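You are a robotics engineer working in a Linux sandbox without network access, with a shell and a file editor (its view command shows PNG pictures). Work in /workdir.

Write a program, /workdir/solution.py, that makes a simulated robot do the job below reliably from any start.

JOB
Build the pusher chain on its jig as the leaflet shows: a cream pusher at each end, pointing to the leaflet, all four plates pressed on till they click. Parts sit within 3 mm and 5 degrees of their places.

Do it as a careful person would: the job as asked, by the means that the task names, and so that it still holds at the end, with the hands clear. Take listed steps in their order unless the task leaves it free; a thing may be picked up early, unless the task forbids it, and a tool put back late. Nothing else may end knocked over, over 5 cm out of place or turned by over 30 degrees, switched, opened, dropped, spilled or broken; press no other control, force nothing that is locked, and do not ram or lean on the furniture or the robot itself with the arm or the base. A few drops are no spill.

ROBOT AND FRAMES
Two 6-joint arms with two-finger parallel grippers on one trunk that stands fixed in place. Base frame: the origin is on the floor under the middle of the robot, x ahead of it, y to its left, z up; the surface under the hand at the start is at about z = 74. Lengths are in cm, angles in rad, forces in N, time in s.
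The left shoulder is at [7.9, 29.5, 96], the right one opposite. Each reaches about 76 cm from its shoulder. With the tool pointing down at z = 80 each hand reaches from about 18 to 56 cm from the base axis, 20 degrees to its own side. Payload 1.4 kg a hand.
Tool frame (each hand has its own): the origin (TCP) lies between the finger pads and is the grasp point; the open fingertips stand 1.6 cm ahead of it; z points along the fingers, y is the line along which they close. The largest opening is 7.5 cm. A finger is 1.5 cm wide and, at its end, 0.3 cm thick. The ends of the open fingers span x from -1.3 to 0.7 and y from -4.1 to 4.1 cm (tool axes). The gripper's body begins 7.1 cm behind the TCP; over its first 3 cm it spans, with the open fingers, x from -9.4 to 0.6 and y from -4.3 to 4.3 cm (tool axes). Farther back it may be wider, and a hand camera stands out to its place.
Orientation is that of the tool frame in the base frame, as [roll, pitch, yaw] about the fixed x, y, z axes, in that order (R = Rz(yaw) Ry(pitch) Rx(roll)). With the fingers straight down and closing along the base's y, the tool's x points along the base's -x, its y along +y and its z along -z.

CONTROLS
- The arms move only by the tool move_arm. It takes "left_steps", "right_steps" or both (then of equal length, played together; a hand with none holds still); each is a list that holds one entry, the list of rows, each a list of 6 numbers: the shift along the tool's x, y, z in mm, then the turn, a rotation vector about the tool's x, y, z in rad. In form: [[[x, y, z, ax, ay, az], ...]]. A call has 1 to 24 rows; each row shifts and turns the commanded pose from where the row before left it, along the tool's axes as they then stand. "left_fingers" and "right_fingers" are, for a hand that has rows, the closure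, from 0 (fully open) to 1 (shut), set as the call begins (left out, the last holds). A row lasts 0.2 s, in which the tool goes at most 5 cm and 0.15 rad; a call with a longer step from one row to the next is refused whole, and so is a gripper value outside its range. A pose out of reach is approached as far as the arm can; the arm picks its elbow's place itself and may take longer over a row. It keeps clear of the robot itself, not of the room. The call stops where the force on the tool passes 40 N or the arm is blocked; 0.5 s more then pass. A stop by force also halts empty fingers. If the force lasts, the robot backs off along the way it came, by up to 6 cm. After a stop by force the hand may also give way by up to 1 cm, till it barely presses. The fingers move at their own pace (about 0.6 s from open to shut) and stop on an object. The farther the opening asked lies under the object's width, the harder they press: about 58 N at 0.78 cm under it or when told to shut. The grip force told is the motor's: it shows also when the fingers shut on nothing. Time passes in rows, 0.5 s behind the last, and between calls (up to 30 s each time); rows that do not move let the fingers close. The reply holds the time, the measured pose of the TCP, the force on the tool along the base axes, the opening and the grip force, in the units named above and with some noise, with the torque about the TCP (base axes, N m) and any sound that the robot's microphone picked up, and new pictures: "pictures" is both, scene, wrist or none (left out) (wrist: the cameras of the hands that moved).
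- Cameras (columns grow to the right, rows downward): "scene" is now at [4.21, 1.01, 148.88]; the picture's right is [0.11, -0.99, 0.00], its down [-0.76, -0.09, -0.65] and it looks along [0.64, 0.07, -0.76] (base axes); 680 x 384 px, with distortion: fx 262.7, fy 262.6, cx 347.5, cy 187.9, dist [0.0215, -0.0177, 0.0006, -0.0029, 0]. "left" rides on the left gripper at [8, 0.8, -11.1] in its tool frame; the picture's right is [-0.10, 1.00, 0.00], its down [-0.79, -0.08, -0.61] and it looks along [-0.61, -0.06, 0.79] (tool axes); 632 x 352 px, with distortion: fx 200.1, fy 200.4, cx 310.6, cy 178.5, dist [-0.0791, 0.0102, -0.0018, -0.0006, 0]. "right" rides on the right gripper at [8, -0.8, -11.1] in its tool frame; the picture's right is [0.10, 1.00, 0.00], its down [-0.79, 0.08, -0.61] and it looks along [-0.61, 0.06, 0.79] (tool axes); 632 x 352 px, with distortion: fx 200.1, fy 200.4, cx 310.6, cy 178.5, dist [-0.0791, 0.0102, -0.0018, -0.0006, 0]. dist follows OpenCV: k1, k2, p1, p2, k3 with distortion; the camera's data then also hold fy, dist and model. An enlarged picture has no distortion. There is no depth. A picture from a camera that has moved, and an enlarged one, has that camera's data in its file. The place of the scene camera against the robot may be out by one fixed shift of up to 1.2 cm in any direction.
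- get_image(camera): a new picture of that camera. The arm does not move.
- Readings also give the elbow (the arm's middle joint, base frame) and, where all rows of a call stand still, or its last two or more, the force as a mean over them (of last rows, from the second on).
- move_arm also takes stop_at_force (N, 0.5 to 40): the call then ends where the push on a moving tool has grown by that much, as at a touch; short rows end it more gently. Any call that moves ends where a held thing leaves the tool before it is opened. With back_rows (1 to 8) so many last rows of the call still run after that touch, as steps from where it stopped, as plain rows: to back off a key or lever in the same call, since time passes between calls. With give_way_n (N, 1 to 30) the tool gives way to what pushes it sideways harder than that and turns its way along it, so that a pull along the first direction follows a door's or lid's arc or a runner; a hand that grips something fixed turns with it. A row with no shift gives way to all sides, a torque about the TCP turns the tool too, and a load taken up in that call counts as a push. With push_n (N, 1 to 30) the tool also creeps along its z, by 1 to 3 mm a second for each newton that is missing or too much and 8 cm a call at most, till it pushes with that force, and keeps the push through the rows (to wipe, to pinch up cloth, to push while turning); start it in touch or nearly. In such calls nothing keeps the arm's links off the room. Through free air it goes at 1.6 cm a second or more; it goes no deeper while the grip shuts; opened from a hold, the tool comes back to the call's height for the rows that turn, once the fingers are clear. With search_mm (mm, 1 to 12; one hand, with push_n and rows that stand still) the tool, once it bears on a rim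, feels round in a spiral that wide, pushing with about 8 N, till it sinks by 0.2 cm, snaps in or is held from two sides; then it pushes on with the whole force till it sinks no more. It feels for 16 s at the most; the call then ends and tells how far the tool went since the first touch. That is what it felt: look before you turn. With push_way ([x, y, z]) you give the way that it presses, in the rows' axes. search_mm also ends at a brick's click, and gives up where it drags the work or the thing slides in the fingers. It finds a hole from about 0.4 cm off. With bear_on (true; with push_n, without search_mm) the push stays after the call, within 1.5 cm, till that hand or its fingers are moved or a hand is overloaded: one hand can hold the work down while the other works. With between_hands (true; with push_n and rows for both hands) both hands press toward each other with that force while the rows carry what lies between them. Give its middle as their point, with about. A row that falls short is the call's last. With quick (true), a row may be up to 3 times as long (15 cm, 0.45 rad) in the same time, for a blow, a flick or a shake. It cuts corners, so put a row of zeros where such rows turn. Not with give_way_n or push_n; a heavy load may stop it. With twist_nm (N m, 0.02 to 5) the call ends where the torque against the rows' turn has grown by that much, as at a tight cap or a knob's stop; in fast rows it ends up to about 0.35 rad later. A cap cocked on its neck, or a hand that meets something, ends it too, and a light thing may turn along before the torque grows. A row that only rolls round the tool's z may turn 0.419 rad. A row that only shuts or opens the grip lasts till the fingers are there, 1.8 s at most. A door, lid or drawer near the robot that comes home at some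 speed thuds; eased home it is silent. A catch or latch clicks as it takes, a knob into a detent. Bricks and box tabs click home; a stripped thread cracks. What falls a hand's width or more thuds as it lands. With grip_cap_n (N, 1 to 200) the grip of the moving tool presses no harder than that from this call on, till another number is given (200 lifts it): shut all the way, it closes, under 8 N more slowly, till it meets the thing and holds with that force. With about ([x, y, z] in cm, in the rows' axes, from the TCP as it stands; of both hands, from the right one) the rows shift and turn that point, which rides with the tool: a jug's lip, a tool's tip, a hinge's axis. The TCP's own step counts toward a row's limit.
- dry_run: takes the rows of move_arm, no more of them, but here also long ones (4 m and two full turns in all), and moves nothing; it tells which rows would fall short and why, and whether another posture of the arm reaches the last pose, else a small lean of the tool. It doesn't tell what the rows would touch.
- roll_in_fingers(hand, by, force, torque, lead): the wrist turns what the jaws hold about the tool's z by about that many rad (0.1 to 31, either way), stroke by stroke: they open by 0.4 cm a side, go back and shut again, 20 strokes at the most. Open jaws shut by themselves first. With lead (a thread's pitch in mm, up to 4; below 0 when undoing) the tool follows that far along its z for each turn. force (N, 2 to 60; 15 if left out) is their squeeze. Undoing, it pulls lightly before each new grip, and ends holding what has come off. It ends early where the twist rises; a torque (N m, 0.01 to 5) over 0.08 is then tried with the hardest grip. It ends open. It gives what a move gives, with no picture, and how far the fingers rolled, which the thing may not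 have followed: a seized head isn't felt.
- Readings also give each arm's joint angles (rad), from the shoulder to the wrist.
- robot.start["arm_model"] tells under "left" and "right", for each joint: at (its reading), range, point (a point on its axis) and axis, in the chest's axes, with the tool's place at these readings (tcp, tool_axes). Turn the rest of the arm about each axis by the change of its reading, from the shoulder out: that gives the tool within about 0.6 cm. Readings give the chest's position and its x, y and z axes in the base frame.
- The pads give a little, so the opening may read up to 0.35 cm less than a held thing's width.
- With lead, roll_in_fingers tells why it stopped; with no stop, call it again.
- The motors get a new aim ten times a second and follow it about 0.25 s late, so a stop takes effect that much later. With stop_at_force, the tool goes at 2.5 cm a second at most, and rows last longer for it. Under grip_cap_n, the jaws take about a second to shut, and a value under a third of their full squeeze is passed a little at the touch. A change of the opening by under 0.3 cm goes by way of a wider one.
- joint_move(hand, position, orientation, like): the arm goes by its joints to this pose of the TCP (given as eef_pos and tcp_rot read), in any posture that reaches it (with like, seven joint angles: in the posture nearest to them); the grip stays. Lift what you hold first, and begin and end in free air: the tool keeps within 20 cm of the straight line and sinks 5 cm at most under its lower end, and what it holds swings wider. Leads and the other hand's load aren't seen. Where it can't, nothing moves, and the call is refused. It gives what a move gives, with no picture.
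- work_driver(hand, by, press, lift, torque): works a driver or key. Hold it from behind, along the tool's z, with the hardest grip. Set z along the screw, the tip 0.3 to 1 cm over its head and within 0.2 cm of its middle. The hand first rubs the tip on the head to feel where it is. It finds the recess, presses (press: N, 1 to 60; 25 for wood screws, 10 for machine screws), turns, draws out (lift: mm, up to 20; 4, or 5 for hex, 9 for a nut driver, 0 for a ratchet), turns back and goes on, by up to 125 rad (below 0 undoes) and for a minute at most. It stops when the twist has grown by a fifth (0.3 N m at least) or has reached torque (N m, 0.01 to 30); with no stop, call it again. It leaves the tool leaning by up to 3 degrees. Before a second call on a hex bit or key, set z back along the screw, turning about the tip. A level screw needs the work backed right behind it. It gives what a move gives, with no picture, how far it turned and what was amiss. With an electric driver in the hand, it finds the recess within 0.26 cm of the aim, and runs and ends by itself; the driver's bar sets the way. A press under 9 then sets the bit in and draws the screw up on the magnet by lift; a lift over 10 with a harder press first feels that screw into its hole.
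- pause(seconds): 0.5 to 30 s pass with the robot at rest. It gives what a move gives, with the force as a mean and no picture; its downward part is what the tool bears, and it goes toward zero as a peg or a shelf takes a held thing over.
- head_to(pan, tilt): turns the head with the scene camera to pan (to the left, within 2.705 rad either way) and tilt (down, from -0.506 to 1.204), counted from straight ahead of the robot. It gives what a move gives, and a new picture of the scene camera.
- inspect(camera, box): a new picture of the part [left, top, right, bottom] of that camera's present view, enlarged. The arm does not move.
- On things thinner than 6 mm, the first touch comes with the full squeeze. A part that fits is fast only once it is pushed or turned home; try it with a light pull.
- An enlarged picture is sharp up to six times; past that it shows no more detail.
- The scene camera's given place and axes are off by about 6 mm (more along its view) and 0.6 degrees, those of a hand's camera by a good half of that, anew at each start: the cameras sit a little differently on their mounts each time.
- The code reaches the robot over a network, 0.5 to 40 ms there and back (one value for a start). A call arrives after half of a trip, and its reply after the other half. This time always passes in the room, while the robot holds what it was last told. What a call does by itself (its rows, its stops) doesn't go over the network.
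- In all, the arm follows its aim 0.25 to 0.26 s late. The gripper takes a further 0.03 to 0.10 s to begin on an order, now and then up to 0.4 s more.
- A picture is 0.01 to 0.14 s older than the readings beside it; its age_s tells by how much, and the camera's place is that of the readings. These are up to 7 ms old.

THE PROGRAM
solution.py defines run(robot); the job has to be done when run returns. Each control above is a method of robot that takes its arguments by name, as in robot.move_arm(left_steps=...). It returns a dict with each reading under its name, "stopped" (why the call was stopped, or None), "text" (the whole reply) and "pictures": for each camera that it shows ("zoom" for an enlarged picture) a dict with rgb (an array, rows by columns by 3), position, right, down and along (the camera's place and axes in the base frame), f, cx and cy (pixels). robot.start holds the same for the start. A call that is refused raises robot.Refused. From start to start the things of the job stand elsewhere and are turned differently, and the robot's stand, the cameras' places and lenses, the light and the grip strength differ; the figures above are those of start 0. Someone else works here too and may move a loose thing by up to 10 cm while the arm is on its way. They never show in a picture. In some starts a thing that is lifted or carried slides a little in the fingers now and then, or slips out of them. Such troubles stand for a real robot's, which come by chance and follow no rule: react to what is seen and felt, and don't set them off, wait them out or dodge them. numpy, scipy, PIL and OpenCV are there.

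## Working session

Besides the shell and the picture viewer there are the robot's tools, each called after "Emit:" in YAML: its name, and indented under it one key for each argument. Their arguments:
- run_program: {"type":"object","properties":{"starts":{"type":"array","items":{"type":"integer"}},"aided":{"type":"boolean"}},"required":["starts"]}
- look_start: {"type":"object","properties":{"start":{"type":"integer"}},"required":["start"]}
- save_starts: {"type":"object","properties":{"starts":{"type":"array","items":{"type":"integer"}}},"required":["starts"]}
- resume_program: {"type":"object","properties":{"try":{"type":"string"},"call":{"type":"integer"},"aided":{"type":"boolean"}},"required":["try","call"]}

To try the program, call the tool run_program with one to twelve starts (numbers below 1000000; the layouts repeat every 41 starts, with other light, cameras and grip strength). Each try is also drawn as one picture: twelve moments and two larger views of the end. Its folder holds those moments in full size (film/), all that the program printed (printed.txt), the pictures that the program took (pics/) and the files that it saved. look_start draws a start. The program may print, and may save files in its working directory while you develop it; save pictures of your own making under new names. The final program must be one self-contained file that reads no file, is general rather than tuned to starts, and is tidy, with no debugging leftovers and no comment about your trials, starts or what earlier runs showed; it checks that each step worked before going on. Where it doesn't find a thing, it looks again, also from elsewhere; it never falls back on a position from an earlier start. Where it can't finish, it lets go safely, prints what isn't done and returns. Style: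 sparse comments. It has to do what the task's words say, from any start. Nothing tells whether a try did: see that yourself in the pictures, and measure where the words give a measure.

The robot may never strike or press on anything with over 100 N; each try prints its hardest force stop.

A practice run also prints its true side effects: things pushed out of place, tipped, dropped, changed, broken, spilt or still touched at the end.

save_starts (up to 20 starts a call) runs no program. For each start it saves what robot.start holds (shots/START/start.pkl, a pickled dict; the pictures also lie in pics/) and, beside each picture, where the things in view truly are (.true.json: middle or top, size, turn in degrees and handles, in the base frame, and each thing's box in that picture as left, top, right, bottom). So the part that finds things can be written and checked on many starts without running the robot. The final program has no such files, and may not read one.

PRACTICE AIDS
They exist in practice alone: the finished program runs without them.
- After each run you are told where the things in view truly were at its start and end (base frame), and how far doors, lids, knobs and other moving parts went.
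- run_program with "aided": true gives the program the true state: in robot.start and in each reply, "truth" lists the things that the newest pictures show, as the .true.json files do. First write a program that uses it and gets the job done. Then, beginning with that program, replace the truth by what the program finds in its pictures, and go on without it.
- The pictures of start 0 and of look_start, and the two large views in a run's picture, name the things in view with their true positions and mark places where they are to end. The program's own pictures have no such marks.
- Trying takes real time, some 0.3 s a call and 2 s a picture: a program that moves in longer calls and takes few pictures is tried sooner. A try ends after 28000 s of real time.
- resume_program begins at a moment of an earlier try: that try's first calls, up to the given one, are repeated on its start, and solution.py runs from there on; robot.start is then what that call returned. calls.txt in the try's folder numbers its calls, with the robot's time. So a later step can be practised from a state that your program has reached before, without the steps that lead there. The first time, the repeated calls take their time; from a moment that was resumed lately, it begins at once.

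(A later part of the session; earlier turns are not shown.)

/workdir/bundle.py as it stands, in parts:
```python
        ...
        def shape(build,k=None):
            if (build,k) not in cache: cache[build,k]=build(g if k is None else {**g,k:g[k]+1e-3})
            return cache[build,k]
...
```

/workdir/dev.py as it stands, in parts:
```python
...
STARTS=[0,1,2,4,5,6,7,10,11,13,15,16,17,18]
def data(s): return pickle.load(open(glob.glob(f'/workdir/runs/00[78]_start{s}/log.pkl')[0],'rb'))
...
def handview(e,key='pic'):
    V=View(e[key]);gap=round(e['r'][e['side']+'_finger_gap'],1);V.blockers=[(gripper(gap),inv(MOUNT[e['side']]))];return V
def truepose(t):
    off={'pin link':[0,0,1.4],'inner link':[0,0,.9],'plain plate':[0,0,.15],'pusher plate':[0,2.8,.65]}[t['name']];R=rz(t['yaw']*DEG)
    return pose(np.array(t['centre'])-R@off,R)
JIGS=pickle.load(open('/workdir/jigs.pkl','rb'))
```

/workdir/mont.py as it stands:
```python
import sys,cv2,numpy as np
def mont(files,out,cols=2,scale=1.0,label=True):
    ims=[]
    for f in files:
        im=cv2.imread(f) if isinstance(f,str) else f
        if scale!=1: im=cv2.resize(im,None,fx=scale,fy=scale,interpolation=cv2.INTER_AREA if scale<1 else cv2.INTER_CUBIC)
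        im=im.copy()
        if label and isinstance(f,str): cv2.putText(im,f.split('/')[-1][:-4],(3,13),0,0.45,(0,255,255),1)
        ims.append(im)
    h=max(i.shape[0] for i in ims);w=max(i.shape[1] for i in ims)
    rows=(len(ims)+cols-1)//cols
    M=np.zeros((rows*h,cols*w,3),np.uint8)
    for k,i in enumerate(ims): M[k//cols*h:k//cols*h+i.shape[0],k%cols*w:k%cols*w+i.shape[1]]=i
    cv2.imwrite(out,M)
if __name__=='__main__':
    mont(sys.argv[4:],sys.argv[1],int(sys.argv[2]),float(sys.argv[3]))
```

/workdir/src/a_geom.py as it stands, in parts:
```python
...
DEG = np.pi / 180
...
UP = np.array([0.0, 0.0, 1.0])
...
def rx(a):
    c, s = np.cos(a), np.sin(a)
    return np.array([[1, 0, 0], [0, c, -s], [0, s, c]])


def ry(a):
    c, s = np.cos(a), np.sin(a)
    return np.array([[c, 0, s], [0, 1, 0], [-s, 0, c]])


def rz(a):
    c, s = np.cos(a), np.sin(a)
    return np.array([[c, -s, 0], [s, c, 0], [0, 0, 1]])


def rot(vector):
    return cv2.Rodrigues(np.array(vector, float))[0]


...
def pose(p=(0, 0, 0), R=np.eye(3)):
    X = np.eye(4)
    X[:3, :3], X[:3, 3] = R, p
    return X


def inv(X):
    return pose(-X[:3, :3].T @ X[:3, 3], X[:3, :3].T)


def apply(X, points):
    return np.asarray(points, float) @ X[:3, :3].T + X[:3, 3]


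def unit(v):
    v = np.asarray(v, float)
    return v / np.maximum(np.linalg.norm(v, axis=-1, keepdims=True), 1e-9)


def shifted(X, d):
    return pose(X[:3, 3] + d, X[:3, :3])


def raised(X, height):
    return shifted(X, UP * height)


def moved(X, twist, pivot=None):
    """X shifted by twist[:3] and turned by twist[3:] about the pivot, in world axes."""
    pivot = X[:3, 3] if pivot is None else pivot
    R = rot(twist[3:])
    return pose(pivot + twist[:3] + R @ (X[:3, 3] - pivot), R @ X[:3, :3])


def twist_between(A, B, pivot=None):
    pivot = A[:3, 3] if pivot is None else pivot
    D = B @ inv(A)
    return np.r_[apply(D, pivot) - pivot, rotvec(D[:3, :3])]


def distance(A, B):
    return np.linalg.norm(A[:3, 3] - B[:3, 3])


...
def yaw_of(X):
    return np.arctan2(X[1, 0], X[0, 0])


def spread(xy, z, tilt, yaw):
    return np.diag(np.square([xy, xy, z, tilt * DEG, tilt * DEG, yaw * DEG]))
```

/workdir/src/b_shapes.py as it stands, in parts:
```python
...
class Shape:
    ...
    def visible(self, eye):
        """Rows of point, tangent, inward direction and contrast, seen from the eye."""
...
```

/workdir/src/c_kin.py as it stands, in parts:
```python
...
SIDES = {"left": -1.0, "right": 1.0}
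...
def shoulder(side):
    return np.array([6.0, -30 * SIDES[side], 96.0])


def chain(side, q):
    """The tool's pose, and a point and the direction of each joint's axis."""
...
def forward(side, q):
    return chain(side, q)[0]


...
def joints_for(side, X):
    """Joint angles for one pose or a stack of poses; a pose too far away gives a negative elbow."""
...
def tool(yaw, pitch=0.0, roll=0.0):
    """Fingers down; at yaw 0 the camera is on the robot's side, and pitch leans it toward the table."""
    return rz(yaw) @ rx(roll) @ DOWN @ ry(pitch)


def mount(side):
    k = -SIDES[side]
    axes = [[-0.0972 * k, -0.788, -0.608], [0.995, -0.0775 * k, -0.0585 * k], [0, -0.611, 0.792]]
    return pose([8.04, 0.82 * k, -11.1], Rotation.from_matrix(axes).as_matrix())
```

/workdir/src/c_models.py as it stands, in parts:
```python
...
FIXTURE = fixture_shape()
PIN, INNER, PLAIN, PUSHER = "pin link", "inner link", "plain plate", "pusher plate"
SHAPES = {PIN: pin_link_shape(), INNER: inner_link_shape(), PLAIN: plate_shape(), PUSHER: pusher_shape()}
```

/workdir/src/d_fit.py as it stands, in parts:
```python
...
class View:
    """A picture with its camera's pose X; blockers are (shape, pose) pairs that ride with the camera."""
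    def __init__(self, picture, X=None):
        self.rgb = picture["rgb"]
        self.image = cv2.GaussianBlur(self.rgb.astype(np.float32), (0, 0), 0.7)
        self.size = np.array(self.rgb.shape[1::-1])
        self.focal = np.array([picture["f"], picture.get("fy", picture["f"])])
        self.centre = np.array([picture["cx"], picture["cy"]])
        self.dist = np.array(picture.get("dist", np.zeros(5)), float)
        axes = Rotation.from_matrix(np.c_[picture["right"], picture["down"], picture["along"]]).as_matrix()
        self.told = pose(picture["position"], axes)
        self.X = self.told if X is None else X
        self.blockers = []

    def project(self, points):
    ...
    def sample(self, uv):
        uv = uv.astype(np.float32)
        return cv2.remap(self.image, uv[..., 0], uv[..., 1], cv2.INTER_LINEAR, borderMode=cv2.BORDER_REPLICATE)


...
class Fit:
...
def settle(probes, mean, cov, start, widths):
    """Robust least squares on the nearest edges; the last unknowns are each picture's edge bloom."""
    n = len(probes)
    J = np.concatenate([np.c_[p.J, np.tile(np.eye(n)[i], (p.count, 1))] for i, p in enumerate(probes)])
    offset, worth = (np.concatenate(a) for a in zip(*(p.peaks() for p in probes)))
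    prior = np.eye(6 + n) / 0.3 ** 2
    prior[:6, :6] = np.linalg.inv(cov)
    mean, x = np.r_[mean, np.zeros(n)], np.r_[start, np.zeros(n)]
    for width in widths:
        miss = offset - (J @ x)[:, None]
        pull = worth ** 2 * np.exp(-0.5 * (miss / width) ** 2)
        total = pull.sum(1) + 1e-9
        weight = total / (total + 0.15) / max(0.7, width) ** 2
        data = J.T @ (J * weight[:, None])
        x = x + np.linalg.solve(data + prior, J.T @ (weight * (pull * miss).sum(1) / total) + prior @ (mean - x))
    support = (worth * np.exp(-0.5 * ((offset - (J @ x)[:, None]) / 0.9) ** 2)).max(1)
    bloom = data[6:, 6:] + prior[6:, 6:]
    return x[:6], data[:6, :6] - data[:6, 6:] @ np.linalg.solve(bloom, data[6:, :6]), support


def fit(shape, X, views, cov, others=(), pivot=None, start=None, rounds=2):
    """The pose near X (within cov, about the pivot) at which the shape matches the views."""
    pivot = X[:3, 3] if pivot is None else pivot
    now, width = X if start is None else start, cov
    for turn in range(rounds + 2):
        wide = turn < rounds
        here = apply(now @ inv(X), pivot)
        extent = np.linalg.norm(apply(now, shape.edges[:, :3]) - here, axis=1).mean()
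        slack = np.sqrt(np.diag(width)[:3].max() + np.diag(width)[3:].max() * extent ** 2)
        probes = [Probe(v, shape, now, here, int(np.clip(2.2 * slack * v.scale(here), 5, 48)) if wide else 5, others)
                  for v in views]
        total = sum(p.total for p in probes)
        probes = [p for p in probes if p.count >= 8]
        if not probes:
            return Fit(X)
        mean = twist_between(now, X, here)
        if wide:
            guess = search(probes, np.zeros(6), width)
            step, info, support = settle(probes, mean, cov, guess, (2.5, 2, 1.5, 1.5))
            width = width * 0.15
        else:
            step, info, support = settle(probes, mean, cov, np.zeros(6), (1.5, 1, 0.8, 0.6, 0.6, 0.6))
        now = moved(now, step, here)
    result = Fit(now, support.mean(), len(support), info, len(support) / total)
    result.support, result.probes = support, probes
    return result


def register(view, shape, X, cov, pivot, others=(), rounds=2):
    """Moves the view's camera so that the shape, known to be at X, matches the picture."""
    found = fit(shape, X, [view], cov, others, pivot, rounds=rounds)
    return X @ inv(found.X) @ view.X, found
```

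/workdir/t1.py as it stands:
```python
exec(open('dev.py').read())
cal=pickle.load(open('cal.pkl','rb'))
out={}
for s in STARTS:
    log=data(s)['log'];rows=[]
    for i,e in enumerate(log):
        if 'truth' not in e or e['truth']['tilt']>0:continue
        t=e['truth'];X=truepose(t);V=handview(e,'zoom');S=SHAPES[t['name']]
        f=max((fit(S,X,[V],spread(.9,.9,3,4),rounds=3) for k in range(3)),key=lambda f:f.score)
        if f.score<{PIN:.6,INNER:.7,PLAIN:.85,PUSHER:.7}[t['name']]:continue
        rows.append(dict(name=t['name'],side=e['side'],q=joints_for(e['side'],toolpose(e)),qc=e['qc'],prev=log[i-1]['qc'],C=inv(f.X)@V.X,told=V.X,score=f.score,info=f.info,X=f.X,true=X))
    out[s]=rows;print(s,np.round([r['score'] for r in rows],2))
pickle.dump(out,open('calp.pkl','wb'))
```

View /workdir/tmp/a.png

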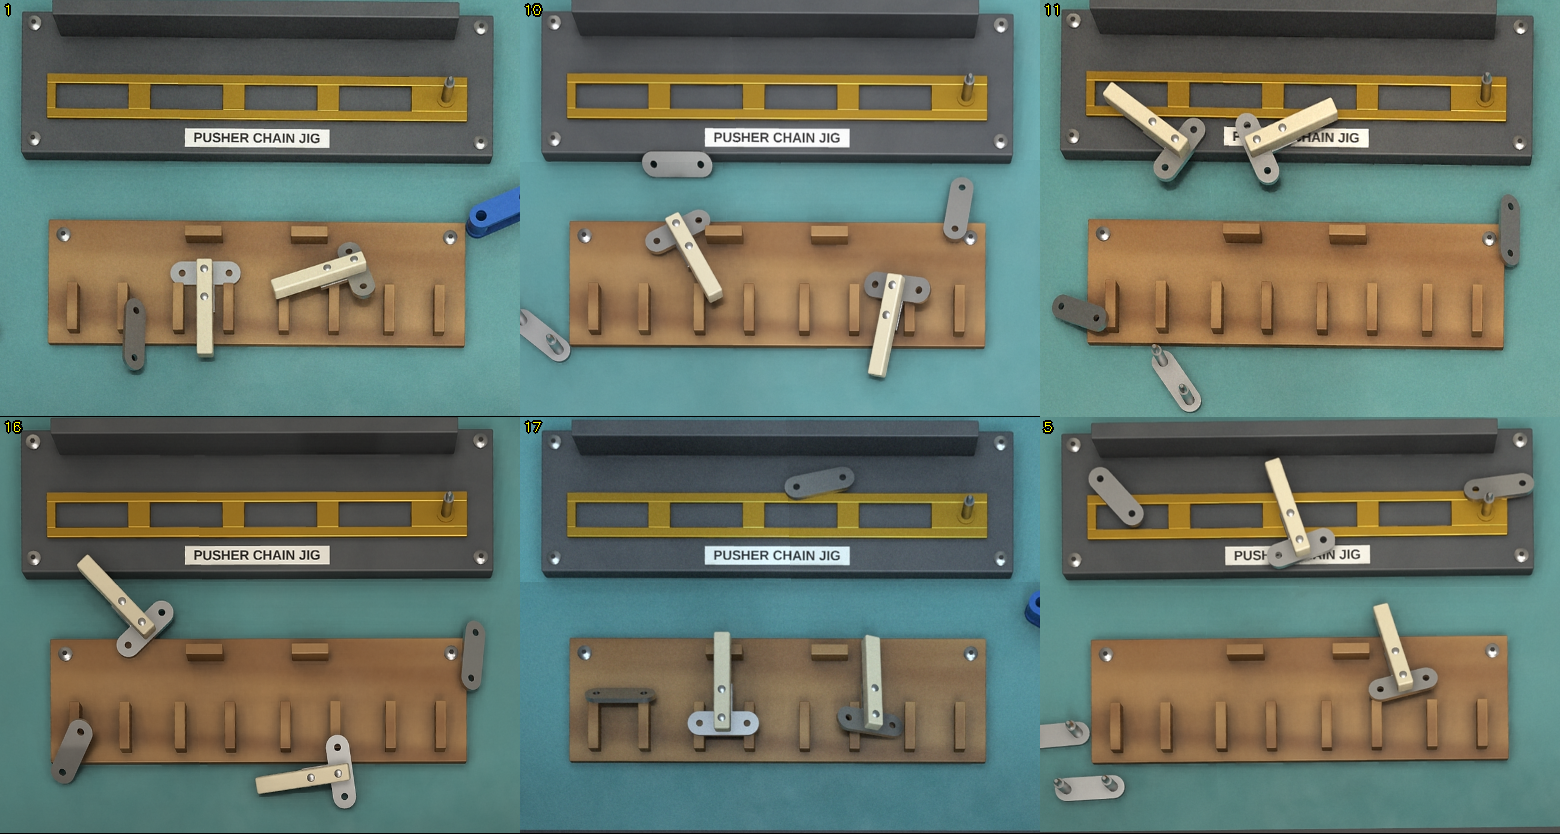

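```bash
cd /workdir && cat > src/e_detect.py <<'EOF'


# ---------------------------------------------------------------- finding things

BINS = 12
LEVEL = [(0, 0)]
LEANS = {PIN: LEVEL, INNER: LEVEL,
         PLAIN: LEVEL + [(r, 0) for r in (-50, -38, -22, 22, 38, 50)] + [(0, p) for p in (-35, -18, 18, 35)],
         PUSHER: LEVEL + [(-20, 0), (20, 0), (0, -20), (0, 20)]}
COUNT = {INNER: 4, PUSHER: 2, PIN: 4, PLAIN: 2}


def direction_maps(view, box, z, cell):
    """For each direction, how clearly an edge crosses each cell of the box on the plane at z."""
    x, y = np.meshgrid(np.arange(box[0], box[1], cell / 2), np.arange(box[2], box[3], cell / 2), indexing="ij")
    uv = view.project(np.c_[x.ravel(), y.ravel(), np.full(x.size, z)]).reshape(*x.shape, 2)
    plan = view.sample(uv)
    dx, dy = cv2.Sobel(plan, -1, 0, 1) / 4, cv2.Sobel(plan, -1, 1, 0) / 4
    along, cross = (dx * dx - dy * dy).sum(2), 2 * (dx * dy).sum(2)
    power = np.hypot(along, cross) / (plan.mean(2) / 100 + 0.15)
    strength = power / (power + 16.0 ** 2) * ((uv > 2) & (uv < view.size - 3)).all(2)
    angle = np.arctan2(cross, along) / 2
    maps = []
    for k in range(BINS):
        layer = cv2.dilate((strength * np.cos(angle - k * np.pi / BINS) ** 8).astype(np.float32), np.ones((3, 3)))
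        maps.append(cv2.GaussianBlur(layer, (0, 0), 1.0)[::2, ::2])
    return np.array(maps)


def sweep(view, maps, box, z, cell, shape, stances, most):
    """The best (score, pose) pairs of sliding the shape, in each stance, over the direction maps."""
    middle = np.array([box[0] + box[1], box[2] + box[3], 2 * z]) / 2
    eye, pad = view.X[:3, 3] - middle, int(1.3 * np.abs(shape.edges[:, :3]).max() / cell) + 25
    rows, columns = maps.shape[1:]
    padded = np.pad(maps, ((0, 0), (pad, pad), (pad, pad)))
    best, which = np.zeros((rows, columns), np.float32), np.zeros((rows, columns), int)
    for i, X in enumerate(stances):
        edges = shape.visible(apply(inv(X), eye))
        edges = edges[::1 + len(edges) // 70]
        ends = [apply(X, edges[:, :3] + edges[:, 3:6] * d) for d in (0, 0.01)]
        a, b = (p[:, :2] + (p[:, :2] - eye[:2]) * p[:, 2:] / (eye[2] - p[:, 2:]) for p in ends)
        bins = np.rint((np.arctan2(*(b - a).T[::-1]) / np.pi + 0.5) * BINS).astype(int) % BINS
        total = np.zeros_like(best)
        for k, (r, c) in zip(bins, (np.rint(a / cell).astype(int) + pad).clip(0, 2 * pad)):
            total += padded[k, r:r + rows, c:c + columns]
        total /= len(bins)
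        which[total > best] = i
        best = np.maximum(best, total)
    peaks = np.argwhere(best == cv2.dilate(best, np.ones((7, 7))))
    peaks = peaks[np.argsort(-best[tuple(peaks.T)])[:most]]
    return [(best[r, c], shifted(stances[which[r, c]], (box[0] + r * cell, box[2] + c * cell, z))) for r, c in peaks]


def stances_of(kind):
    turns = np.arange(0, 360 if kind == PUSHER else 180, 9) * DEG
    return [pose(R=rz(yaw) @ ry(pitch * DEG) @ rx(roll * DEG)) for yaw in turns for roll, pitch in LEANS[kind]]
EOF
cat > t4.py <<'EOF'
exec(open('dev.py').read())
def boxes(c): return [(c[0]-8,c[0]+13,c[1]-4,c[1]+28),(c[0]-8,c[0]+13,c[1]-28,c[1]+4),(c[0]-25,c[0]-5,c[1]-4,c[1]+28),(c[0]-25,c[0]-5,c[1]-28,c[1]+4),(18,46,10,56),(42,72,5,56),(18,46,-52,-8),(42,72,-52,-3)]
for s in map(int,sys.argv[1:]):
    D=data(s);J0=JIGS[s];eye=np.array(D['scene']['position']);p=eye+(J0[:3,3]-eye)*(74-eye[2])/(J0[2,3]-eye[2]);J=pose(p,rz(yaw_of(J0)));C={k:[] for k in COUNT};t0=time.time()
    for t,b in zip(D['tiles'],boxes(p+[0,-2,0])):
        V=View(t);V.X=shifted(V.X,p-J0[:3,3]);b=np.add(b,[-2,2,-2,2]);M=direction_maps(V,b,74.5,.2)
        for k in COUNT:
            st=[raised(X,-.5 if k in(PIN,INNER) else 0) for X in stances_of(k)]
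            C[k]+=[(sc,X,V) for sc,X in sweep(V,M,b,74.5,.2,SHAPES[k],st,10)]
    print('start',s,time.time()-t0)
    for k in COUNT:
        C[k].sort(key=lambda c:-c[0]);keep=[]
        for c in C[k]:
            if all(distance(c[1],o[1])>1 for o in keep):keep.append(c)
        out=[]
        for sc,X,V in keep[:16]:
            f=fit(SHAPES[k],X,[V],spread(.25,.15,2,5) if k in(PIN,INNER) else spread(.5,.8,10,5))
            d=[(np.linalg.norm(truepose(t)[:2,3]-f.X[:2,3]),t['name']) for t in D['truth']];d=min(d)
            out.append('%s%.2f/%.2f'%(('*' if d[1]==k else d[1][:2]) if d[0]<1.9 else '',sc,f.score))
        print('  ',k[:5],' '.join(out))
EOF
python t4.py 1 10 11 16 17 5
```

```text
start 1 5.89143967628479
   inner *0.84/0.83 *0.84/0.85 *0.80/0.85 *0.80/0.84 0.73/0.35 0.72/0.33 0.71/0.34 pl0.67/0.46 0.65/0.27 pi0.63/0.54 pu0.61/0.41 pl0.60/0.31 0.60/0.47 0.60/0.30 pi0.60/0.49 0.58/0.28
   pushe *0.83/0.90 *0.82/0.89 0.61/0.55 0.61/0.58 0.60/0.43 0.60/0.39 0.60/0.43 0.59/0.54 0.58/0.57 0.58/0.43 0.58/0.40 0.58/0.52 0.58/0.37 0.58/0.45 0.58/0.42 0.57/0.57
   pin l *0.74/0.83 *0.69/0.73 *0.66/0.66 *0.62/0.69 pl0.57/0.35 in0.57/0.49 in0.57/0.42 0.56/0.35 in0.56/0.53 in0.56/0.51 pl0.55/0.43 0.54/0.38 0.54/0.36 0.54/0.40 0.53/0.43 0.53/0.43
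   plain 0.95/1.00 0.94/0.99 0.94/0.77 0.92/0.99 0.92/0.98 0.92/0.71 0.91/1.00 0.91/1.00 0.91/1.00 0.91/1.00 0.91/1.00 0.91/1.00 0.91/1.00 0.91/1.00 0.90/1.00 0.90/1.00
start 10 6.384884357452393
   inner *0.83/0.84 *0.81/0.78 *0.80/0.75 *0.79/0.82 0.73/0.34 0.71/0.32 0.70/0.35 0.68/0.34 pi0.68/0.55 pl0.66/0.39 0.62/0.19 pi0.61/0.49 0.60/0.29 pu0.60/0.23 pu0.60/0.32 0.59/0.18
   pushe *0.77/0.92 *0.70/0.92 0.65/0.43 0.61/0.53 0.61/0.39 0.61/0.48 0.61/0.49 0.60/0.45 0.60/0.58 0.59/0.46 0.59/0.40 0.58/0.59 0.58/0.50 0.58/0.38 0.58/0.58 0.57/0.24
   pin l *0.81/0.85 *0.69/0.81 *0.65/0.68 *0.61/0.70 in0.60/0.36 0.59/0.37 0.58/0.41 0.58/0.26 in0.55/0.45 0.55/0.38 0.54/0.29 0.54/0.36 in0.54/0.37 0.54/0.33 0.54/0.32 0.53/0.38
   plain 0.93/1.00 0.93/0.70 0.92/1.00 0.91/1.00 0.91/1.00 0.91/1.00 0.91/1.00 0.90/1.00 0.90/1.00 0.90/1.00 0.90/0.99 0.90/1.00 0.90/0.85 0.90/1.00 0.89/0.85 0.89/1.00
start 11 5.069653272628784
   inner *0.83/0.78 *0.83/0.87 *0.79/0.89 *0.76/0.81 pi0.74/0.55 0.67/0.31 pi0.67/0.51 pu0.67/0.32 pl0.62/0.32 pu0.62/0.48 pl0.59/0.33 0.58/0.24 0.58/0.26 0.58/0.30 0.57/0.29 0.56/0.36
   pushe *0.89/0.95 *0.78/0.90 *0.68/0.40 0.64/0.55 0.64/0.55 0.62/0.59 0.61/0.53 0.61/0.53 0.60/0.51 0.60/0.38 0.60/0.54 0.60/0.36 0.59/0.55 *0.59/0.56 0.59/0.40 0.58/0.57
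   pin l *0.82/0.88 *0.70/0.78 *0.66/0.67 *0.61/0.70 pu0.57/0.38 0.56/0.30 in0.56/0.33 in0.55/0.51 0.54/0.35 0.54/0.48 in0.54/0.52 0.54/0.39 pl0.53/0.25 in0.53/0.45 0.53/0.39 0.53/0.40
   plain 0.96/1.00 0.96/1.00 0.96/1.00 0.96/1.00 0.96/1.00 0.96/1.00 0.96/0.71 0.96/1.00 0.96/1.00 0.94/1.00 0.92/0.79 0.92/0.92 0.92/0.89 0.92/1.00 0.92/1.00 0.92/0.99
start 16 5.425950288772583
   inner *0.83/0.79 *0.82/0.82 *0.78/0.83 *0.76/0.83 0.73/0.35 0.72/0.35 0.71/0.32 0.70/0.35 pi0.70/0.49 0.68/0.33 0.68/0.34 0.67/0.37 0.66/0.31 0.66/0.31 pu0.65/0.49 pu0.63/0.40
   pushe *0.83/0.90 *0.81/0.93 0.62/0.58 0.61/0.51 0.61/0.39 0.61/0.49 0.59/0.56 0.59/0.50 0.59/0.41 0.58/0.36 0.58/0.61 0.58/0.41 0.58/0.45 0.58/0.57 0.58/0.35 0.58/0.46
   pin l *0.73/0.78 *0.69/0.67 *0.63/0.68 0.61/0.38 0.60/0.37 0.60/0.38 *0.59/0.69 0.59/0.45 in0.58/0.34 0.58/0.43 0.58/0.37 0.58/0.40 0.58/0.36 0.58/0.35 0.56/0.35 0.56/0.41
   plain 0.94/0.94 0.94/0.99 0.93/0.99 0.93/0.99 0.93/1.00 0.92/1.00 0.92/0.99 0.92/1.00 0.92/1.00 0.92/0.99 0.91/0.84 0.90/1.00 0.88/1.00 0.88/1.00 0.87/0.84 0.87/0.56
start 17 6.671369552612305
   inner *0.84/0.85 *0.82/0.81 *0.81/0.79 *0.77/0.74 0.74/0.34 0.74/0.35 0.72/0.31 pu0.72/0.50 0.70/0.36 pi0.68/0.54 pl0.66/0.46 0.66/0.37 0.65/0.30 0.64/0.38 0.64/0.35 0.62/0.34
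   pushe *0.87/0.91 *0.74/0.85 *0.64/0.40 0.60/0.41 0.60/0.52 0.60/0.41 0.59/0.47 0.59/0.42 0.59/0.57 0.59/0.46 0.59/0.59 0.58/0.28 0.58/0.39 0.58/0.57 0.57/0.36 0.57/0.57
   pin l *0.70/0.84 *0.69/0.82 in0.63/0.50 *0.62/0.65 pu0.61/0.33 *0.59/0.63 0.58/0.37 in0.58/0.63 0.57/0.41 0.57/0.38 0.57/0.37 pu0.56/0.33 0.56/0.47 pu0.55/0.36 0.55/0.43 0.55/0.47
   plain 0.93/1.00 0.93/0.99 0.92/1.00 0.91/1.00 0.91/1.00 0.90/1.00 0.90/1.00 0.90/0.97 0.90/1.00 0.90/1.00 0.90/1.00 0.89/1.00 pu0.88/0.89 0.88/0.85 0.87/0.82 0.87/0.99
start 5 6.510099172592163
   inner *0.81/0.86 *0.81/0.84 *0.80/0.81 *0.75/0.82 pu0.73/0.35 pl0.73/0.48 0.68/0.35 pu0.67/0.37 pi0.67/0.56 0.67/0.33 0.67/0.30 pi0.67/0.53 0.66/0.37 0.64/0.43 0.64/0.33 0.63/0.21
   pushe *0.83/0.88 *0.81/0.94 0.60/0.48 0.58/0.51 0.57/0.38 0.57/0.41 0.57/0.56 0.57/0.54 0.57/0.43 0.57/0.36 0.56/0.43 0.56/0.48 0.56/0.34 0.55/0.37 0.54/0.23 *0.54/0.88
   pin l *0.78/0.85 *0.74/0.84 0.62/0.41 0.61/0.35 *0.61/0.65 in0.61/0.52 *0.60/0.63 0.60/0.38 in0.60/0.50 0.57/0.45 0.56/0.36 0.56/0.36 pu0.55/0.33 in0.55/0.49 0.55/0.34 pu0.55/0.34
   plain 0.92/1.00 0.91/1.00 0.91/0.98 0.91/1.00 0.91/1.00 0.90/1.00 0.90/1.00 0.90/0.77 0.90/1.00 0.90/1.00 0.90/1.00 0.89/1.00 0.89/0.96 0.89/0.99 0.89/1.00 0.89/1.00
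```

```bash
cd /workdir && python - <<'EOF'
s=open('src/e_detect.py').read()
s=s.replace("""        edges = shape.visible(apply(inv(X), eye))
""","""        if unit(eye) @ X[:3, 2] < 0.22:
            continue
        edges = shape.visible(apply(inv(X), eye))
""")
open('src/e_detect.py','w').write(s)
s=open('t4.py').read()
s=s.replace("for k in COUNT:\n            st","for k in [PLAIN]:\n            st").replace("    for k in COUNT:\n        C[k].sort","    for k in [PLAIN]:\n        C[k].sort").replace("st,10)","st,20)").replace("keep[:16]","keep[:24]").replace("f.score))","f.score)+'/%d'%np.degrees(np.arccos(unit(V.X[:3,3]-f.X[:3,3])@f.X[:3,2])))")
open('t4.py','w').write(s)
EOF
python t4.py 1 10 11 16 17 5
```

```text
start 1 3.2784507274627686
   plain 0.89/0.71/86 *0.88/0.99/24 0.87/0.85/83 in0.85/0.85/24 in0.85/0.84/39 0.84/0.88/83 in0.84/0.83/34 pu0.82/0.78/22 0.81/0.92/89 in0.81/0.79/18 pi0.80/0.72/25 *0.76/0.91/38 0.75/0.53/54 0.75/0.99/89 0.75/0.85/89 0.74/1.00/89 0.74/0.99/89 0.74/1.00/89 0.74/1.00/89 0.73/1.00/89 0.73/1.00/89 0.73/1.00/89 0.72/1.00/89 0.72/1.00/89
start 10 2.6032705307006836
   plain 0.87/0.81/83 0.86/0.84/83 *0.85/0.97/21 in0.84/0.81/23 in0.82/0.88/18 0.82/0.85/83 0.81/0.57/52 in0.81/0.93/28 0.81/0.56/76 pi0.79/0.71/25 in0.78/0.85/32 *0.77/0.99/39 pu0.76/0.80/36 0.74/0.67/61 0.74/1.00/89 pu0.73/0.87/21 0.72/0.54/91 0.72/0.85/89 0.72/0.82/89 0.72/0.77/88 pi0.72/0.64/31 0.71/1.00/89 0.71/0.98/89 0.71/0.94/89
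start 11 2.575747489929199
   plain in0.86/0.88/24 pi0.84/0.79/23 pu0.84/0.90/35 0.83/0.37/52 in0.83/0.87/20 in0.82/0.76/27 0.81/0.57/84 in0.80/0.85/17 0.78/0.56/90 0.78/0.72/89 pi0.78/0.70/32 0.78/0.92/89 *0.77/0.91/46 0.76/1.00/89 pu0.75/0.58/64 0.75/1.00/89 *0.74/0.83/46 pi0.74/0.88/89 0.74/0.94/89 0.73/1.00/89 0.73/1.00/89 0.73/0.99/89 pu0.73/0.56/57 0.72/1.00/89
start 16 2.4143857955932617
   plain 0.89/0.85/83 0.87/0.86/83 pu0.87/0.91/22 0.85/0.83/83 in0.82/0.88/16 pu0.82/0.91/6 in0.82/0.91/32 0.82/0.82/83 0.81/0.67/79 in0.80/0.84/37 in0.79/0.88/17 0.79/1.00/89 0.79/0.87/88 *0.77/0.89/22 0.77/1.00/89 0.77/1.00/89 pi0.76/0.66/27 0.76/0.99/89 *0.74/0.97/40 0.73/1.00/89 0.73/1.00/89 0.73/0.81/89 0.72/1.00/89 0.72/1.00/89
start 17 2.457022190093994
   plain pu0.88/0.89/14 0.88/0.83/83 0.86/1.00/89 0.85/0.81/83 in0.84/0.87/14 in0.83/0.87/19 in0.82/0.89/27 0.81/0.77/83 in0.80/0.84/25 *0.80/0.98/38 0.80/0.56/60 pi0.77/0.69/11 0.74/1.00/89 0.74/0.99/89 0.74/1.00/89 0.74/1.00/89 0.74/0.53/40 pu0.73/0.58/73 0.73/1.00/89 0.73/0.64/39 pi0.72/0.68/19 0.72/0.98/89 0.71/0.62/41 0.71/0.85/89
start 5 2.803563117980957
   plain *0.88/0.98/31 pi0.84/0.75/21 in0.83/0.85/29 pu0.83/0.90/34 in0.83/0.73/17 in0.82/0.84/32 pi0.81/0.68/16 in0.80/0.89/11 *0.80/0.92/42 pu0.79/0.79/26 0.78/0.59/86 0.78/1.00/89 0.77/0.60/54 0.77/0.70/89 0.77/1.00/89 0.77/1.00/89 0.77/0.56/57 0.76/0.71/87 0.75/0.88/90 0.75/1.00/89 0.73/0.55/60 0.73/0.99/89 0.73/0.65/89 0.72/1.00/89
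```

```bash
cd /workdir && python - <<'EOF'
s=open('src/c_kin.py').read()
s=s.replace('"""Fingers down; at yaw 0 the camera is on the robot\'s side, and pitch leans it toward the table."""','"""Fingers down; at yaw 0 the camera is on the robot\'s side, and a negative pitch points them outward."""')
open('src/c_kin.py','w').write(s)
s=open('src/d_fit.py').read()
i=s.index('def register(');s=s[:i].rstrip()+'\n'
s=s.replace("weight = total / (total + 0.15) / max(0.7, width) ** 2","weight = total / (total + 0.15) / max(1.2, width) ** 2")
s=s.replace("""    result = Fit(now, support.mean(), len(support), info, len(support) / total)
    result.support, result.probes = support, probes
    return result
""","""    return Fit(now, support.mean(), len(support), info, len(support) / total)


def best_fit(tries, good, *args, **options):
    best = fit(*args, **options)
    for _ in range(tries - 1):
        if best.score < good:
            best = max(best, fit(*args, **options), key=lambda f: f.score)
    return best
""")
open('src/d_fit.py','w').write(s)
EOF
cat > src/f_model.py <<'EOF'


# ---------------------------------------------------------------- where a hand truly is

BACKLASH = np.array([0.14, 0.026, 0, 0, 0.058, 0.043]) * DEG
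VIEW_NOISE = spread(0.08, 0.1, 0.15, 0.08)


class Calibration:
    """Joint offsets, sag, base shift and camera mount of one arm, learnt from pictures of known things."""

    def __init__(self, side):
        self.side, self.mount = side, mount(side)
        angles = [(0, 0.2), (0, 0.25), (0, 0.4), (0.4, 2.4), (0, 1.2), (0, 2.4),
                  (0, 0.1), (0, 0.1), (0, 0.1), (0, 0.1), (0, 0.15), (-0.9, 0.3), (0, 0.5), (0, 0.25), (0, 0.2), (0, 0.2)]
        lengths = [(0, 1.3), (0, 0.6), (0, 0.15), (0, 0.14), (0, 0.26), (0, 0.5)]
        self.values, sigma = np.r_[np.array(angles) * DEG, lengths].T
        self.cov = np.diag(sigma ** 2)

    def base(self, values):
        return moved(np.eye(4), np.r_[values[16:19], values[10:13]], shoulder(self.side))

    def hand(self, q, play=0.0, values=None):
        values = self.values if values is None else values
        X, points, axes = chain(self.side, q)
        weight = points[[4, 4, 4, 4]] + np.outer([0, 0, 1, 1], X[:3, 3] - points[4]) * 0.4
        lever = (np.cross(UP, weight - points[1:5]) * axes[1:5]).sum(1) / 10
        return self.base(values) @ forward(self.side, q + values[:6] + np.r_[0, values[6:10] * lever, 0] - BACKLASH * play)

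    def lens(self, values=None):
        values = self.values if values is None else values
        return self.mount @ pose(values[19:22], rot(values[13:16]))

    def joints(self, X):
        wanted = joints_for(self.side, inv(self.base(self.values)) @ X)
        q = wanted - self.values[:6]
        for _ in range(2):
            q = q + wanted - joints_for(self.side, inv(self.base(self.values)) @ self.hand(q))
        return q

    def rough_joints(self, poses):
        return joints_for(self.side, inv(self.base(self.values)) @ poses) - self.values[:6]

    def slopes(self, camera, pivot):
        """How the camera's pose, a function of the values, moves about the pivot with each of them."""
        now = camera(self.values)
        return np.array([twist_between(now, camera(self.values + d), pivot) for d in np.eye(22) * 1e-4]).T / 1e-4

    def learn(self, shape, X, view, camera, pivot, noise, least, others=()):
        A = self.slopes(camera, pivot)
        cov = A @ self.cov @ A.T * 2 + noise
        found = best_fit(4, least + 0.2, shape, X, [view], cov, others, pivot, rounds=3)
        if found.score >= least and found.count >= 40:
            soften = np.linalg.inv(np.eye(6) + found.info @ noise)
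            pull = soften @ (found.info + np.linalg.inv(cov)) @ twist_between(X, found.X, pivot)
            self.cov = np.linalg.inv(np.linalg.inv(self.cov) + A.T @ soften @ found.info @ A)
            self.values = self.values - self.cov @ A.T @ pull
            found.used = True
        return found
EOF
cat > t2.py <<'EOF'
exec(open('dev.py').read())
cal=pickle.load(open('cal.pkl','rb'));calp=pickle.load(open('calp.pkl','rb'))
G=[]
for s in STARTS:
  for side in SIDES:
    K=Calibration(side)
    rows=[r for r in cal[s]['rows'] if r['side']==side];J=cal[s]['J']
    for i,r in enumerate(rows):r['prev']=rows[i-1]['qc'] if i else r['qc']
    rows=rows[1:]+[r for r in calp[s] if r['side']==side]
    for r in rows:r['d']=np.clip((r['qc']-r['prev'])/.02,-1,1);r['Z']=inv(forward(side,r['q'])@K.mount)@r['told']
    def model(r,x):
        X=K.hand(r['q'],r['d'],x[:22])
        if 'true' not in r:X=moved(X,-x[22:],np.array([48,0,74.]))
        return X@K.lens(x[:22])@r['Z'],X
    x=np.r_[K.values,np.zeros(6)]
    for it in range(2):
        O=[]
        for r in rows:
            C,X=model(r,x);T=r.get('true',J);piv=T[:3,3] if 'true' in r else X[:3,3]+X[:3,2]*8;e=twist_between(C,T@r['C'],piv)
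            a=np.array([twist_between(C,model(r,x+d*1e-4)[0],piv)/1e-4 for d in np.eye(28)]).T
            cov=np.linalg.inv(r['info']+np.eye(6)*1e-3)*4+spread(.03,.01,0,.3) if 'true' in r else np.zeros((6,6))
            O.append((a,e+a@x,cov,r.get('name')))
        sig=np.r_[np.sqrt(np.diag(K.cov))*2,1,1,1e-6,1e-6,.01,.02];H=np.diag(sig**-2);b=0
        for a,y,cov,*_ in O:W=np.linalg.inv(cov+spread(.1,.1,.2,.2));H=H+a.T@W@a;b=b+a.T@W@y
        x=np.linalg.solve(H,b)
    G.append((s,side,O))
import scipy.linalg as sl
U=np.r_[[57.3]*16,[1]*9,[57.3]*3]
def em(off,fixmean):
    mu=np.zeros(28);sig=np.r_[np.sqrt(np.diag(K.cov)),1,1,.02,.001,.001,.01];noise=np.array([.06,.06,.06,.003,.003,.003])
    for it in range(80):
        sig[off]=1e-7;mu[off]=0;mu[fixmean]=0
        xs=[];vs=[];rs=[];Hm=0;bm=0;ll=0
        for s,side,O in G:
            A=np.concatenate([o[0] for o in O]);Y=np.concatenate([o[1] for o in O]);W=sl.block_diag(*[np.linalg.inv(o[2]+np.diag(noise**2)) for o in O])
            H=A.T@W@A+np.diag(sig**-2);P=np.linalg.inv(H);x=mu+P@A.T@W@(Y-A@mu);xs.append(x);vs.append(np.diag(P))
            R=(Y-A@x).reshape(-1,6);jig=np.array([o[3] is None for o in O])
            rs.append((R**2+np.einsum('ij,jk,ik->i',A,P,A).reshape(-1,6))[jig])
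            Kk=W-W@A@P@A.T@W;Hm=Hm+A.T@Kk@A;bm=bm+A.T@Kk@Y
            ll+=-.5*(Y-A@mu)@Kk@(Y-A@mu)+.5*np.linalg.slogdet(W)[1]-.5*np.linalg.slogdet(H)[1]-np.log(sig).sum()
        xs=np.array(xs);sig=np.sqrt(((xs-mu)**2).mean(0)+np.mean(vs,0));noise=np.sqrt(np.concatenate(rs).mean(0))
        fr=[i for i in range(28) if i not in off+fixmean];mu[fr]=np.linalg.solve(Hm[np.ix_(fr,fr)]+np.eye(len(fr))*100,bm[fr])
    print('mean',mu*U);print('sd  ',sig*U);print('noise',noise*[10,10,10,57.3,57.3,57.3],'ll',ll)
em([],[0,4,5,10,12,13,14,15,16,17,19,20,21,22,23,24,25,27])
em([],[0,1,2,3,4,5,10,12,13,14,15,16,17,19,20,21,22,23,24,25,27])
EOF
time python t2.py
```

```text
mean [ 0.    -0.22   1.223  0.451  0.     0.     0.266 -0.71   1.293  0.932  0.    -0.908  0.     0.     0.     0.     0.     0.    -0.16   0.     0.     0.     0.     0.     0.     0.     0.561  0.   ]
sd   [0.155 0.14  0.581 2.244 1.103 2.216 0.084 0.05  0.423 0.328 0.134 0.288 0.249 0.205 0.166 0.189 0.965 0.326 0.087 0.132 0.238 0.494 0.752 0.426 0.038 0.077 0.154 0.362]
noise [1.104 0.666 1.042 0.124 0.206 0.067] ll 7171.956675973857
mean [ 0.     0.     0.     0.     0.     0.     0.225 -0.539  1.214  0.907  0.    -0.898  0.     0.     0.     0.     0.     0.    -0.129  0.     0.     0.     0.     0.     0.     0.     0.576  0.   ]
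sd   [0.158 0.128 1.065 2.32  1.106 2.218 0.086 0.043 0.432 0.331 0.137 0.294 0.257 0.206 0.167 0.188 0.98  0.33  0.126 0.131 0.237 0.494 0.743 0.425 0.057 0.084 0.151 0.361]
noise [1.077 0.661 1.026 0.124 0.208 0.067] ll 7156.796404956468
real	0m15.139s
user	0m18.284s
sys	0m0.089s
```

```bash
cd /workdir && python - <<'EOF'
s=open('src/f_model.py').read()
a=s.index("        angles = [");b=s.index("        self.values, sigma")
s=s[:a]+"""        offsets = [(0, 0.2), (-0.22, 0.2), (1.2, 0.65), (0.45, 2.3), (0, 1.15), (0, 2.3)]
        sags = [(0.27, 0.09), (-0.71, 0.06), (1.3, 0.45), (0.93, 0.35)]
        angles = offsets + sags + [(0, 0.15), (-0.9, 0.3), (0, 0.45), (0, 0.21), (0, 0.18), (0, 0.2)]
        lengths = [(0, 1.25), (0, 0.55), (-0.16, 0.12), (0, 0.14), (0, 0.25), (0, 0.5)]
"""+s[b:]
s=s.replace("spread(0.08, 0.1, 0.15, 0.08)","spread(0.09, 0.1, 0.17, 0.08)")
open('src/f_model.py','w').write(s)
EOF
cat > t4.py <<'EOF'
exec(open('dev.py').read())
import copy
cal=pickle.load(open('cal.pkl','rb'))
def sub(keep):
    S=copy.copy(FIXTURE);S.edges=S.edges[keep];return S
E=FIXTURE.edges;rack=E[:,1]<-8;foot=E[:,2]<.01;screw=(np.abs(E[:,2]-1.261)<1e-3)|(np.abs(E[:,2]-.618)<1e-3);label=np.abs(E[:,2]-1.236)<1e-3;base=np.abs(E[:,2]-1.2)<1e-3
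subs={'jig':sub(~rack),'nofoot':sub(~foot),'frame+label+screws':sub(~rack&~base),'frame+allscrews':sub((~rack&~base&~label)|screw),'rack':sub(rack)}
R={k:[] for k in subs}
for s in STARTS[:8]:
    log=[e for e in data(s)['log'] if e['tag']=='cal']
    for e,r in zip(log,cal[s]['rows']):
        V=handview(e)
        for k,S in subs.items():
            f=fit(S,r['X'],[V],spread(.3,.3,1.5,1),rounds=0);f=fit(S,r['X'],[V],spread(.3,.3,1.5,1),rounds=0,start=f.X);R[k].append(np.r_[twist_between(r['X'],f.X)*[10,10,10,57.3,57.3,57.3],f.score])
for k in R:print(k,np.median(R[k],0),np.std(R[k],0))
EOF
time python t4.py
```

```text
jig [ 0.074 -0.014 -0.225  0.034  0.014  0.     0.827] [0.303 0.418 0.426 0.121 0.261 0.099 0.095]
nofoot [-0.    -0.     0.002 -0.002 -0.007  0.     0.813] [0.208 0.389 0.433 0.09  0.107 0.081 0.074]
frame+label+screws [ 0.059 -0.007 -0.083  0.057 -0.001  0.013  0.832] [0.352 0.427 0.426 0.217 0.317 0.165 0.097]
frame+allscrews [ 0.133 -0.043  0.065  0.043 -0.041 -0.015  0.774] [0.506 0.36  0.631 0.236 0.469 0.137 0.092]
rack [-0.109  0.097  0.314 -0.092 -0.081  0.01   0.863] [0.369 0.343 0.413 0.198 0.246 0.077 0.048]
real	0m18.381s
user	0m17.886s
sys	0m0.342s
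```

```bash
cd /workdir && cat > t4.py <<'EOF'
exec(open('dev.py').read())
R=[]
def check(P,Z):
    W=View(P);V=View(Z);k=V.focal[0]/W.focal[0];h,w=V.rgb.shape[:2]
    u,v=np.meshgrid(np.arange(w),np.arange(h));rays=np.c_[(np.c_[u.ravel(),v.ravel()]-V.centre)/V.focal,np.ones(u.size)]
    uv=W.project(apply(V.X,rays*50)).reshape(h,w,2).astype(np.float32)
    a=cv2.cvtColor(cv2.remap(W.rgb,uv[...,0],uv[...,1],cv2.INTER_CUBIC),cv2.COLOR_RGB2GRAY).astype(np.float32);b=cv2.GaussianBlur(cv2.cvtColor(V.rgb,cv2.COLOR_RGB2GRAY).astype(np.float32),(0,0),k*.7)
    M=np.eye(2,3,dtype=np.float32);cc,M=cv2.findTransformECC(b,a,M,cv2.MOTION_AFFINE)
    c=np.array([w/2,h/2]);return np.r_[(M[:,:2]@c+M[:,2]-c)/k,(M[0,0]-1)*100,(M[1,1]-1)*100,cc,W.project(apply(V.X,[0,0,50]))[0],k]
for s in STARTS[:6]:
    D=data(s);R=[check(e['pic'],e['zoom']) for e in D['log'] if 'zoom' in e][:10];print(s,np.median(R,0),np.std(R,0))
    R=[check(D['scene'],t) for t in D['tiles'][:4]];print('  scene',np.median(R,0),np.std(R,0))
print({k:v for k,v in D['log'][0]['zoom'].items() if k!='rgb'})
EOF
time python t4.py
```

```text
0 [ -0.302  -0.166   0.234   0.393   0.991 310.6   178.5     3.479] [0.054 0.081 0.134 0.386 0.003 0.007 0.004 0.602]
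  scene [ -0.388  -0.349  -0.206  -0.376   0.959 347.553 187.923   6.414] [0.046 0.112 0.194 1.024 0.01  0.    0.    0.343]
1 [ -0.356  -0.214   0.182   0.137   0.989 310.6   178.5     3.478] [0.075 0.098 0.138 0.218 0.003 0.001 0.005 0.597]
  scene [ -0.297  -0.293  -0.06   -0.326   0.957 347.5   187.894   6.004] [0.051 0.041 0.189 0.499 0.004 0.    0.01  0.341]
2 [ -0.296  -0.157   0.276   0.121   0.989 310.6   178.5     3.464] [0.072 0.143 0.27  0.283 0.003 0.011 0.03  0.604]
  scene [ -0.305  -0.343  -0.038  -0.386   0.981 347.5   187.9     5.051] [0.024 0.021 0.136 0.498 0.001 0.    0.    0.259]
4 [ -0.34   -0.201   0.236   0.025   0.99  310.6   178.5     3.468] [0.056 0.097 0.082 0.27  0.006 0.003 0.    0.825]
  scene [ -0.271  -0.288  -0.153  -0.207   0.972 347.484 187.884   5.002] [0.013 0.062 0.282 0.35  0.012 0.007 0.    0.294]
5 [ -0.32   -0.21    0.191   0.121   0.991 310.6   178.5     3.479] [0.093 0.157 0.15  0.177 0.005 0.018 0.016 0.599]
  scene [ -0.228  -0.303  -0.092  -0.4     0.977 347.493 187.9     5.807] [0.071 0.041 0.191 0.266 0.004 0.007 0.    0.374]
6 [ -0.328  -0.184   0.206   0.24    0.989 310.6   178.5     3.46 ] [0.076 0.507 0.185 0.506 0.003 0.015 0.02  0.587]
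  scene [ -0.29   -0.367  -0.288  -0.286   0.96  347.506 187.9     6.666] [0.076 0.101 0.257 0.929 0.011 0.003 0.    0.356]
{'position': array([21.96, 32.62, 99.16]), 'right': array([ 0.089,  0.996, -0.005]), 'down': array([ 0.79 , -0.068,  0.609]), 'along': array([ 0.606, -0.058, -0.793]), 'f': 599.9, 'cx': 315.9, 'cy': 195.2, 'age_s': 0.037}
real	0m17.711s
user	0m26.309s
sys	0m2.655s
```

```bash
cd /workdir && sed -i 's/self.centre = np.array(\[picture\["cx"\], picture\["cy"\]\])/self.centre = np.array([picture["cx"], picture["cy"]]) - 0.5/' src/d_fit.py && python t1.py >/dev/null && cat > t5.py <<'EOF'
exec(open('dev.py').read())
cal=pickle.load(open('cal.pkl','rb'))
for s in STARTS:
    for e,r in zip([e for e in data(s)['log'] if e['tag']=='cal'],cal[s]['rows']):
        V=handview(e);f=fit(FIXTURE,r['X'],[V],spread(1,1,3,3),rounds=0);f=fit(FIXTURE,r['X'],[V],spread(1,1,3,3),rounds=0,start=f.X);r['X']=f.X;r['C']=inv(f.X)@V.X
pickle.dump(cal,open('cal.pkl','wb'))
EOF
python t5.py; python t2.py
```

```text
mean [ 0.    -0.125  0.992  0.333  0.     0.     0.243 -0.581  1.26   0.997  0.    -0.907  0.     0.     0.     0.     0.     0.    -0.082  0.     0.     0.     0.     0.     0.     0.     0.558  0.   ]
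sd   [0.154 0.075 0.611 2.25  1.104 2.242 0.081 0.044 0.415 0.209 0.131 0.253 0.246 0.214 0.191 0.152 0.973 0.34  0.091 0.133 0.228 0.475 0.749 0.425 0.04  0.035 0.078 0.355]
noise [1.095 0.621 1.02  0.13  0.204 0.063] ll 7213.354288939337
mean [ 0.     0.     0.     0.     0.     0.     0.215 -0.434  1.193  0.974  0.    -0.894  0.     0.     0.     0.     0.     0.    -0.072  0.     0.     0.     0.     0.     0.     0.     0.566  0.   ]
sd   [0.156 0.076 0.953 2.312 1.106 2.243 0.083 0.036 0.422 0.213 0.135 0.261 0.254 0.213 0.192 0.149 0.985 0.344 0.135 0.133 0.227 0.473 0.741 0.424 0.05  0.034 0.072 0.355]
noise [1.074 0.621 1.006 0.129 0.205 0.063] ll 7202.723454152913
```

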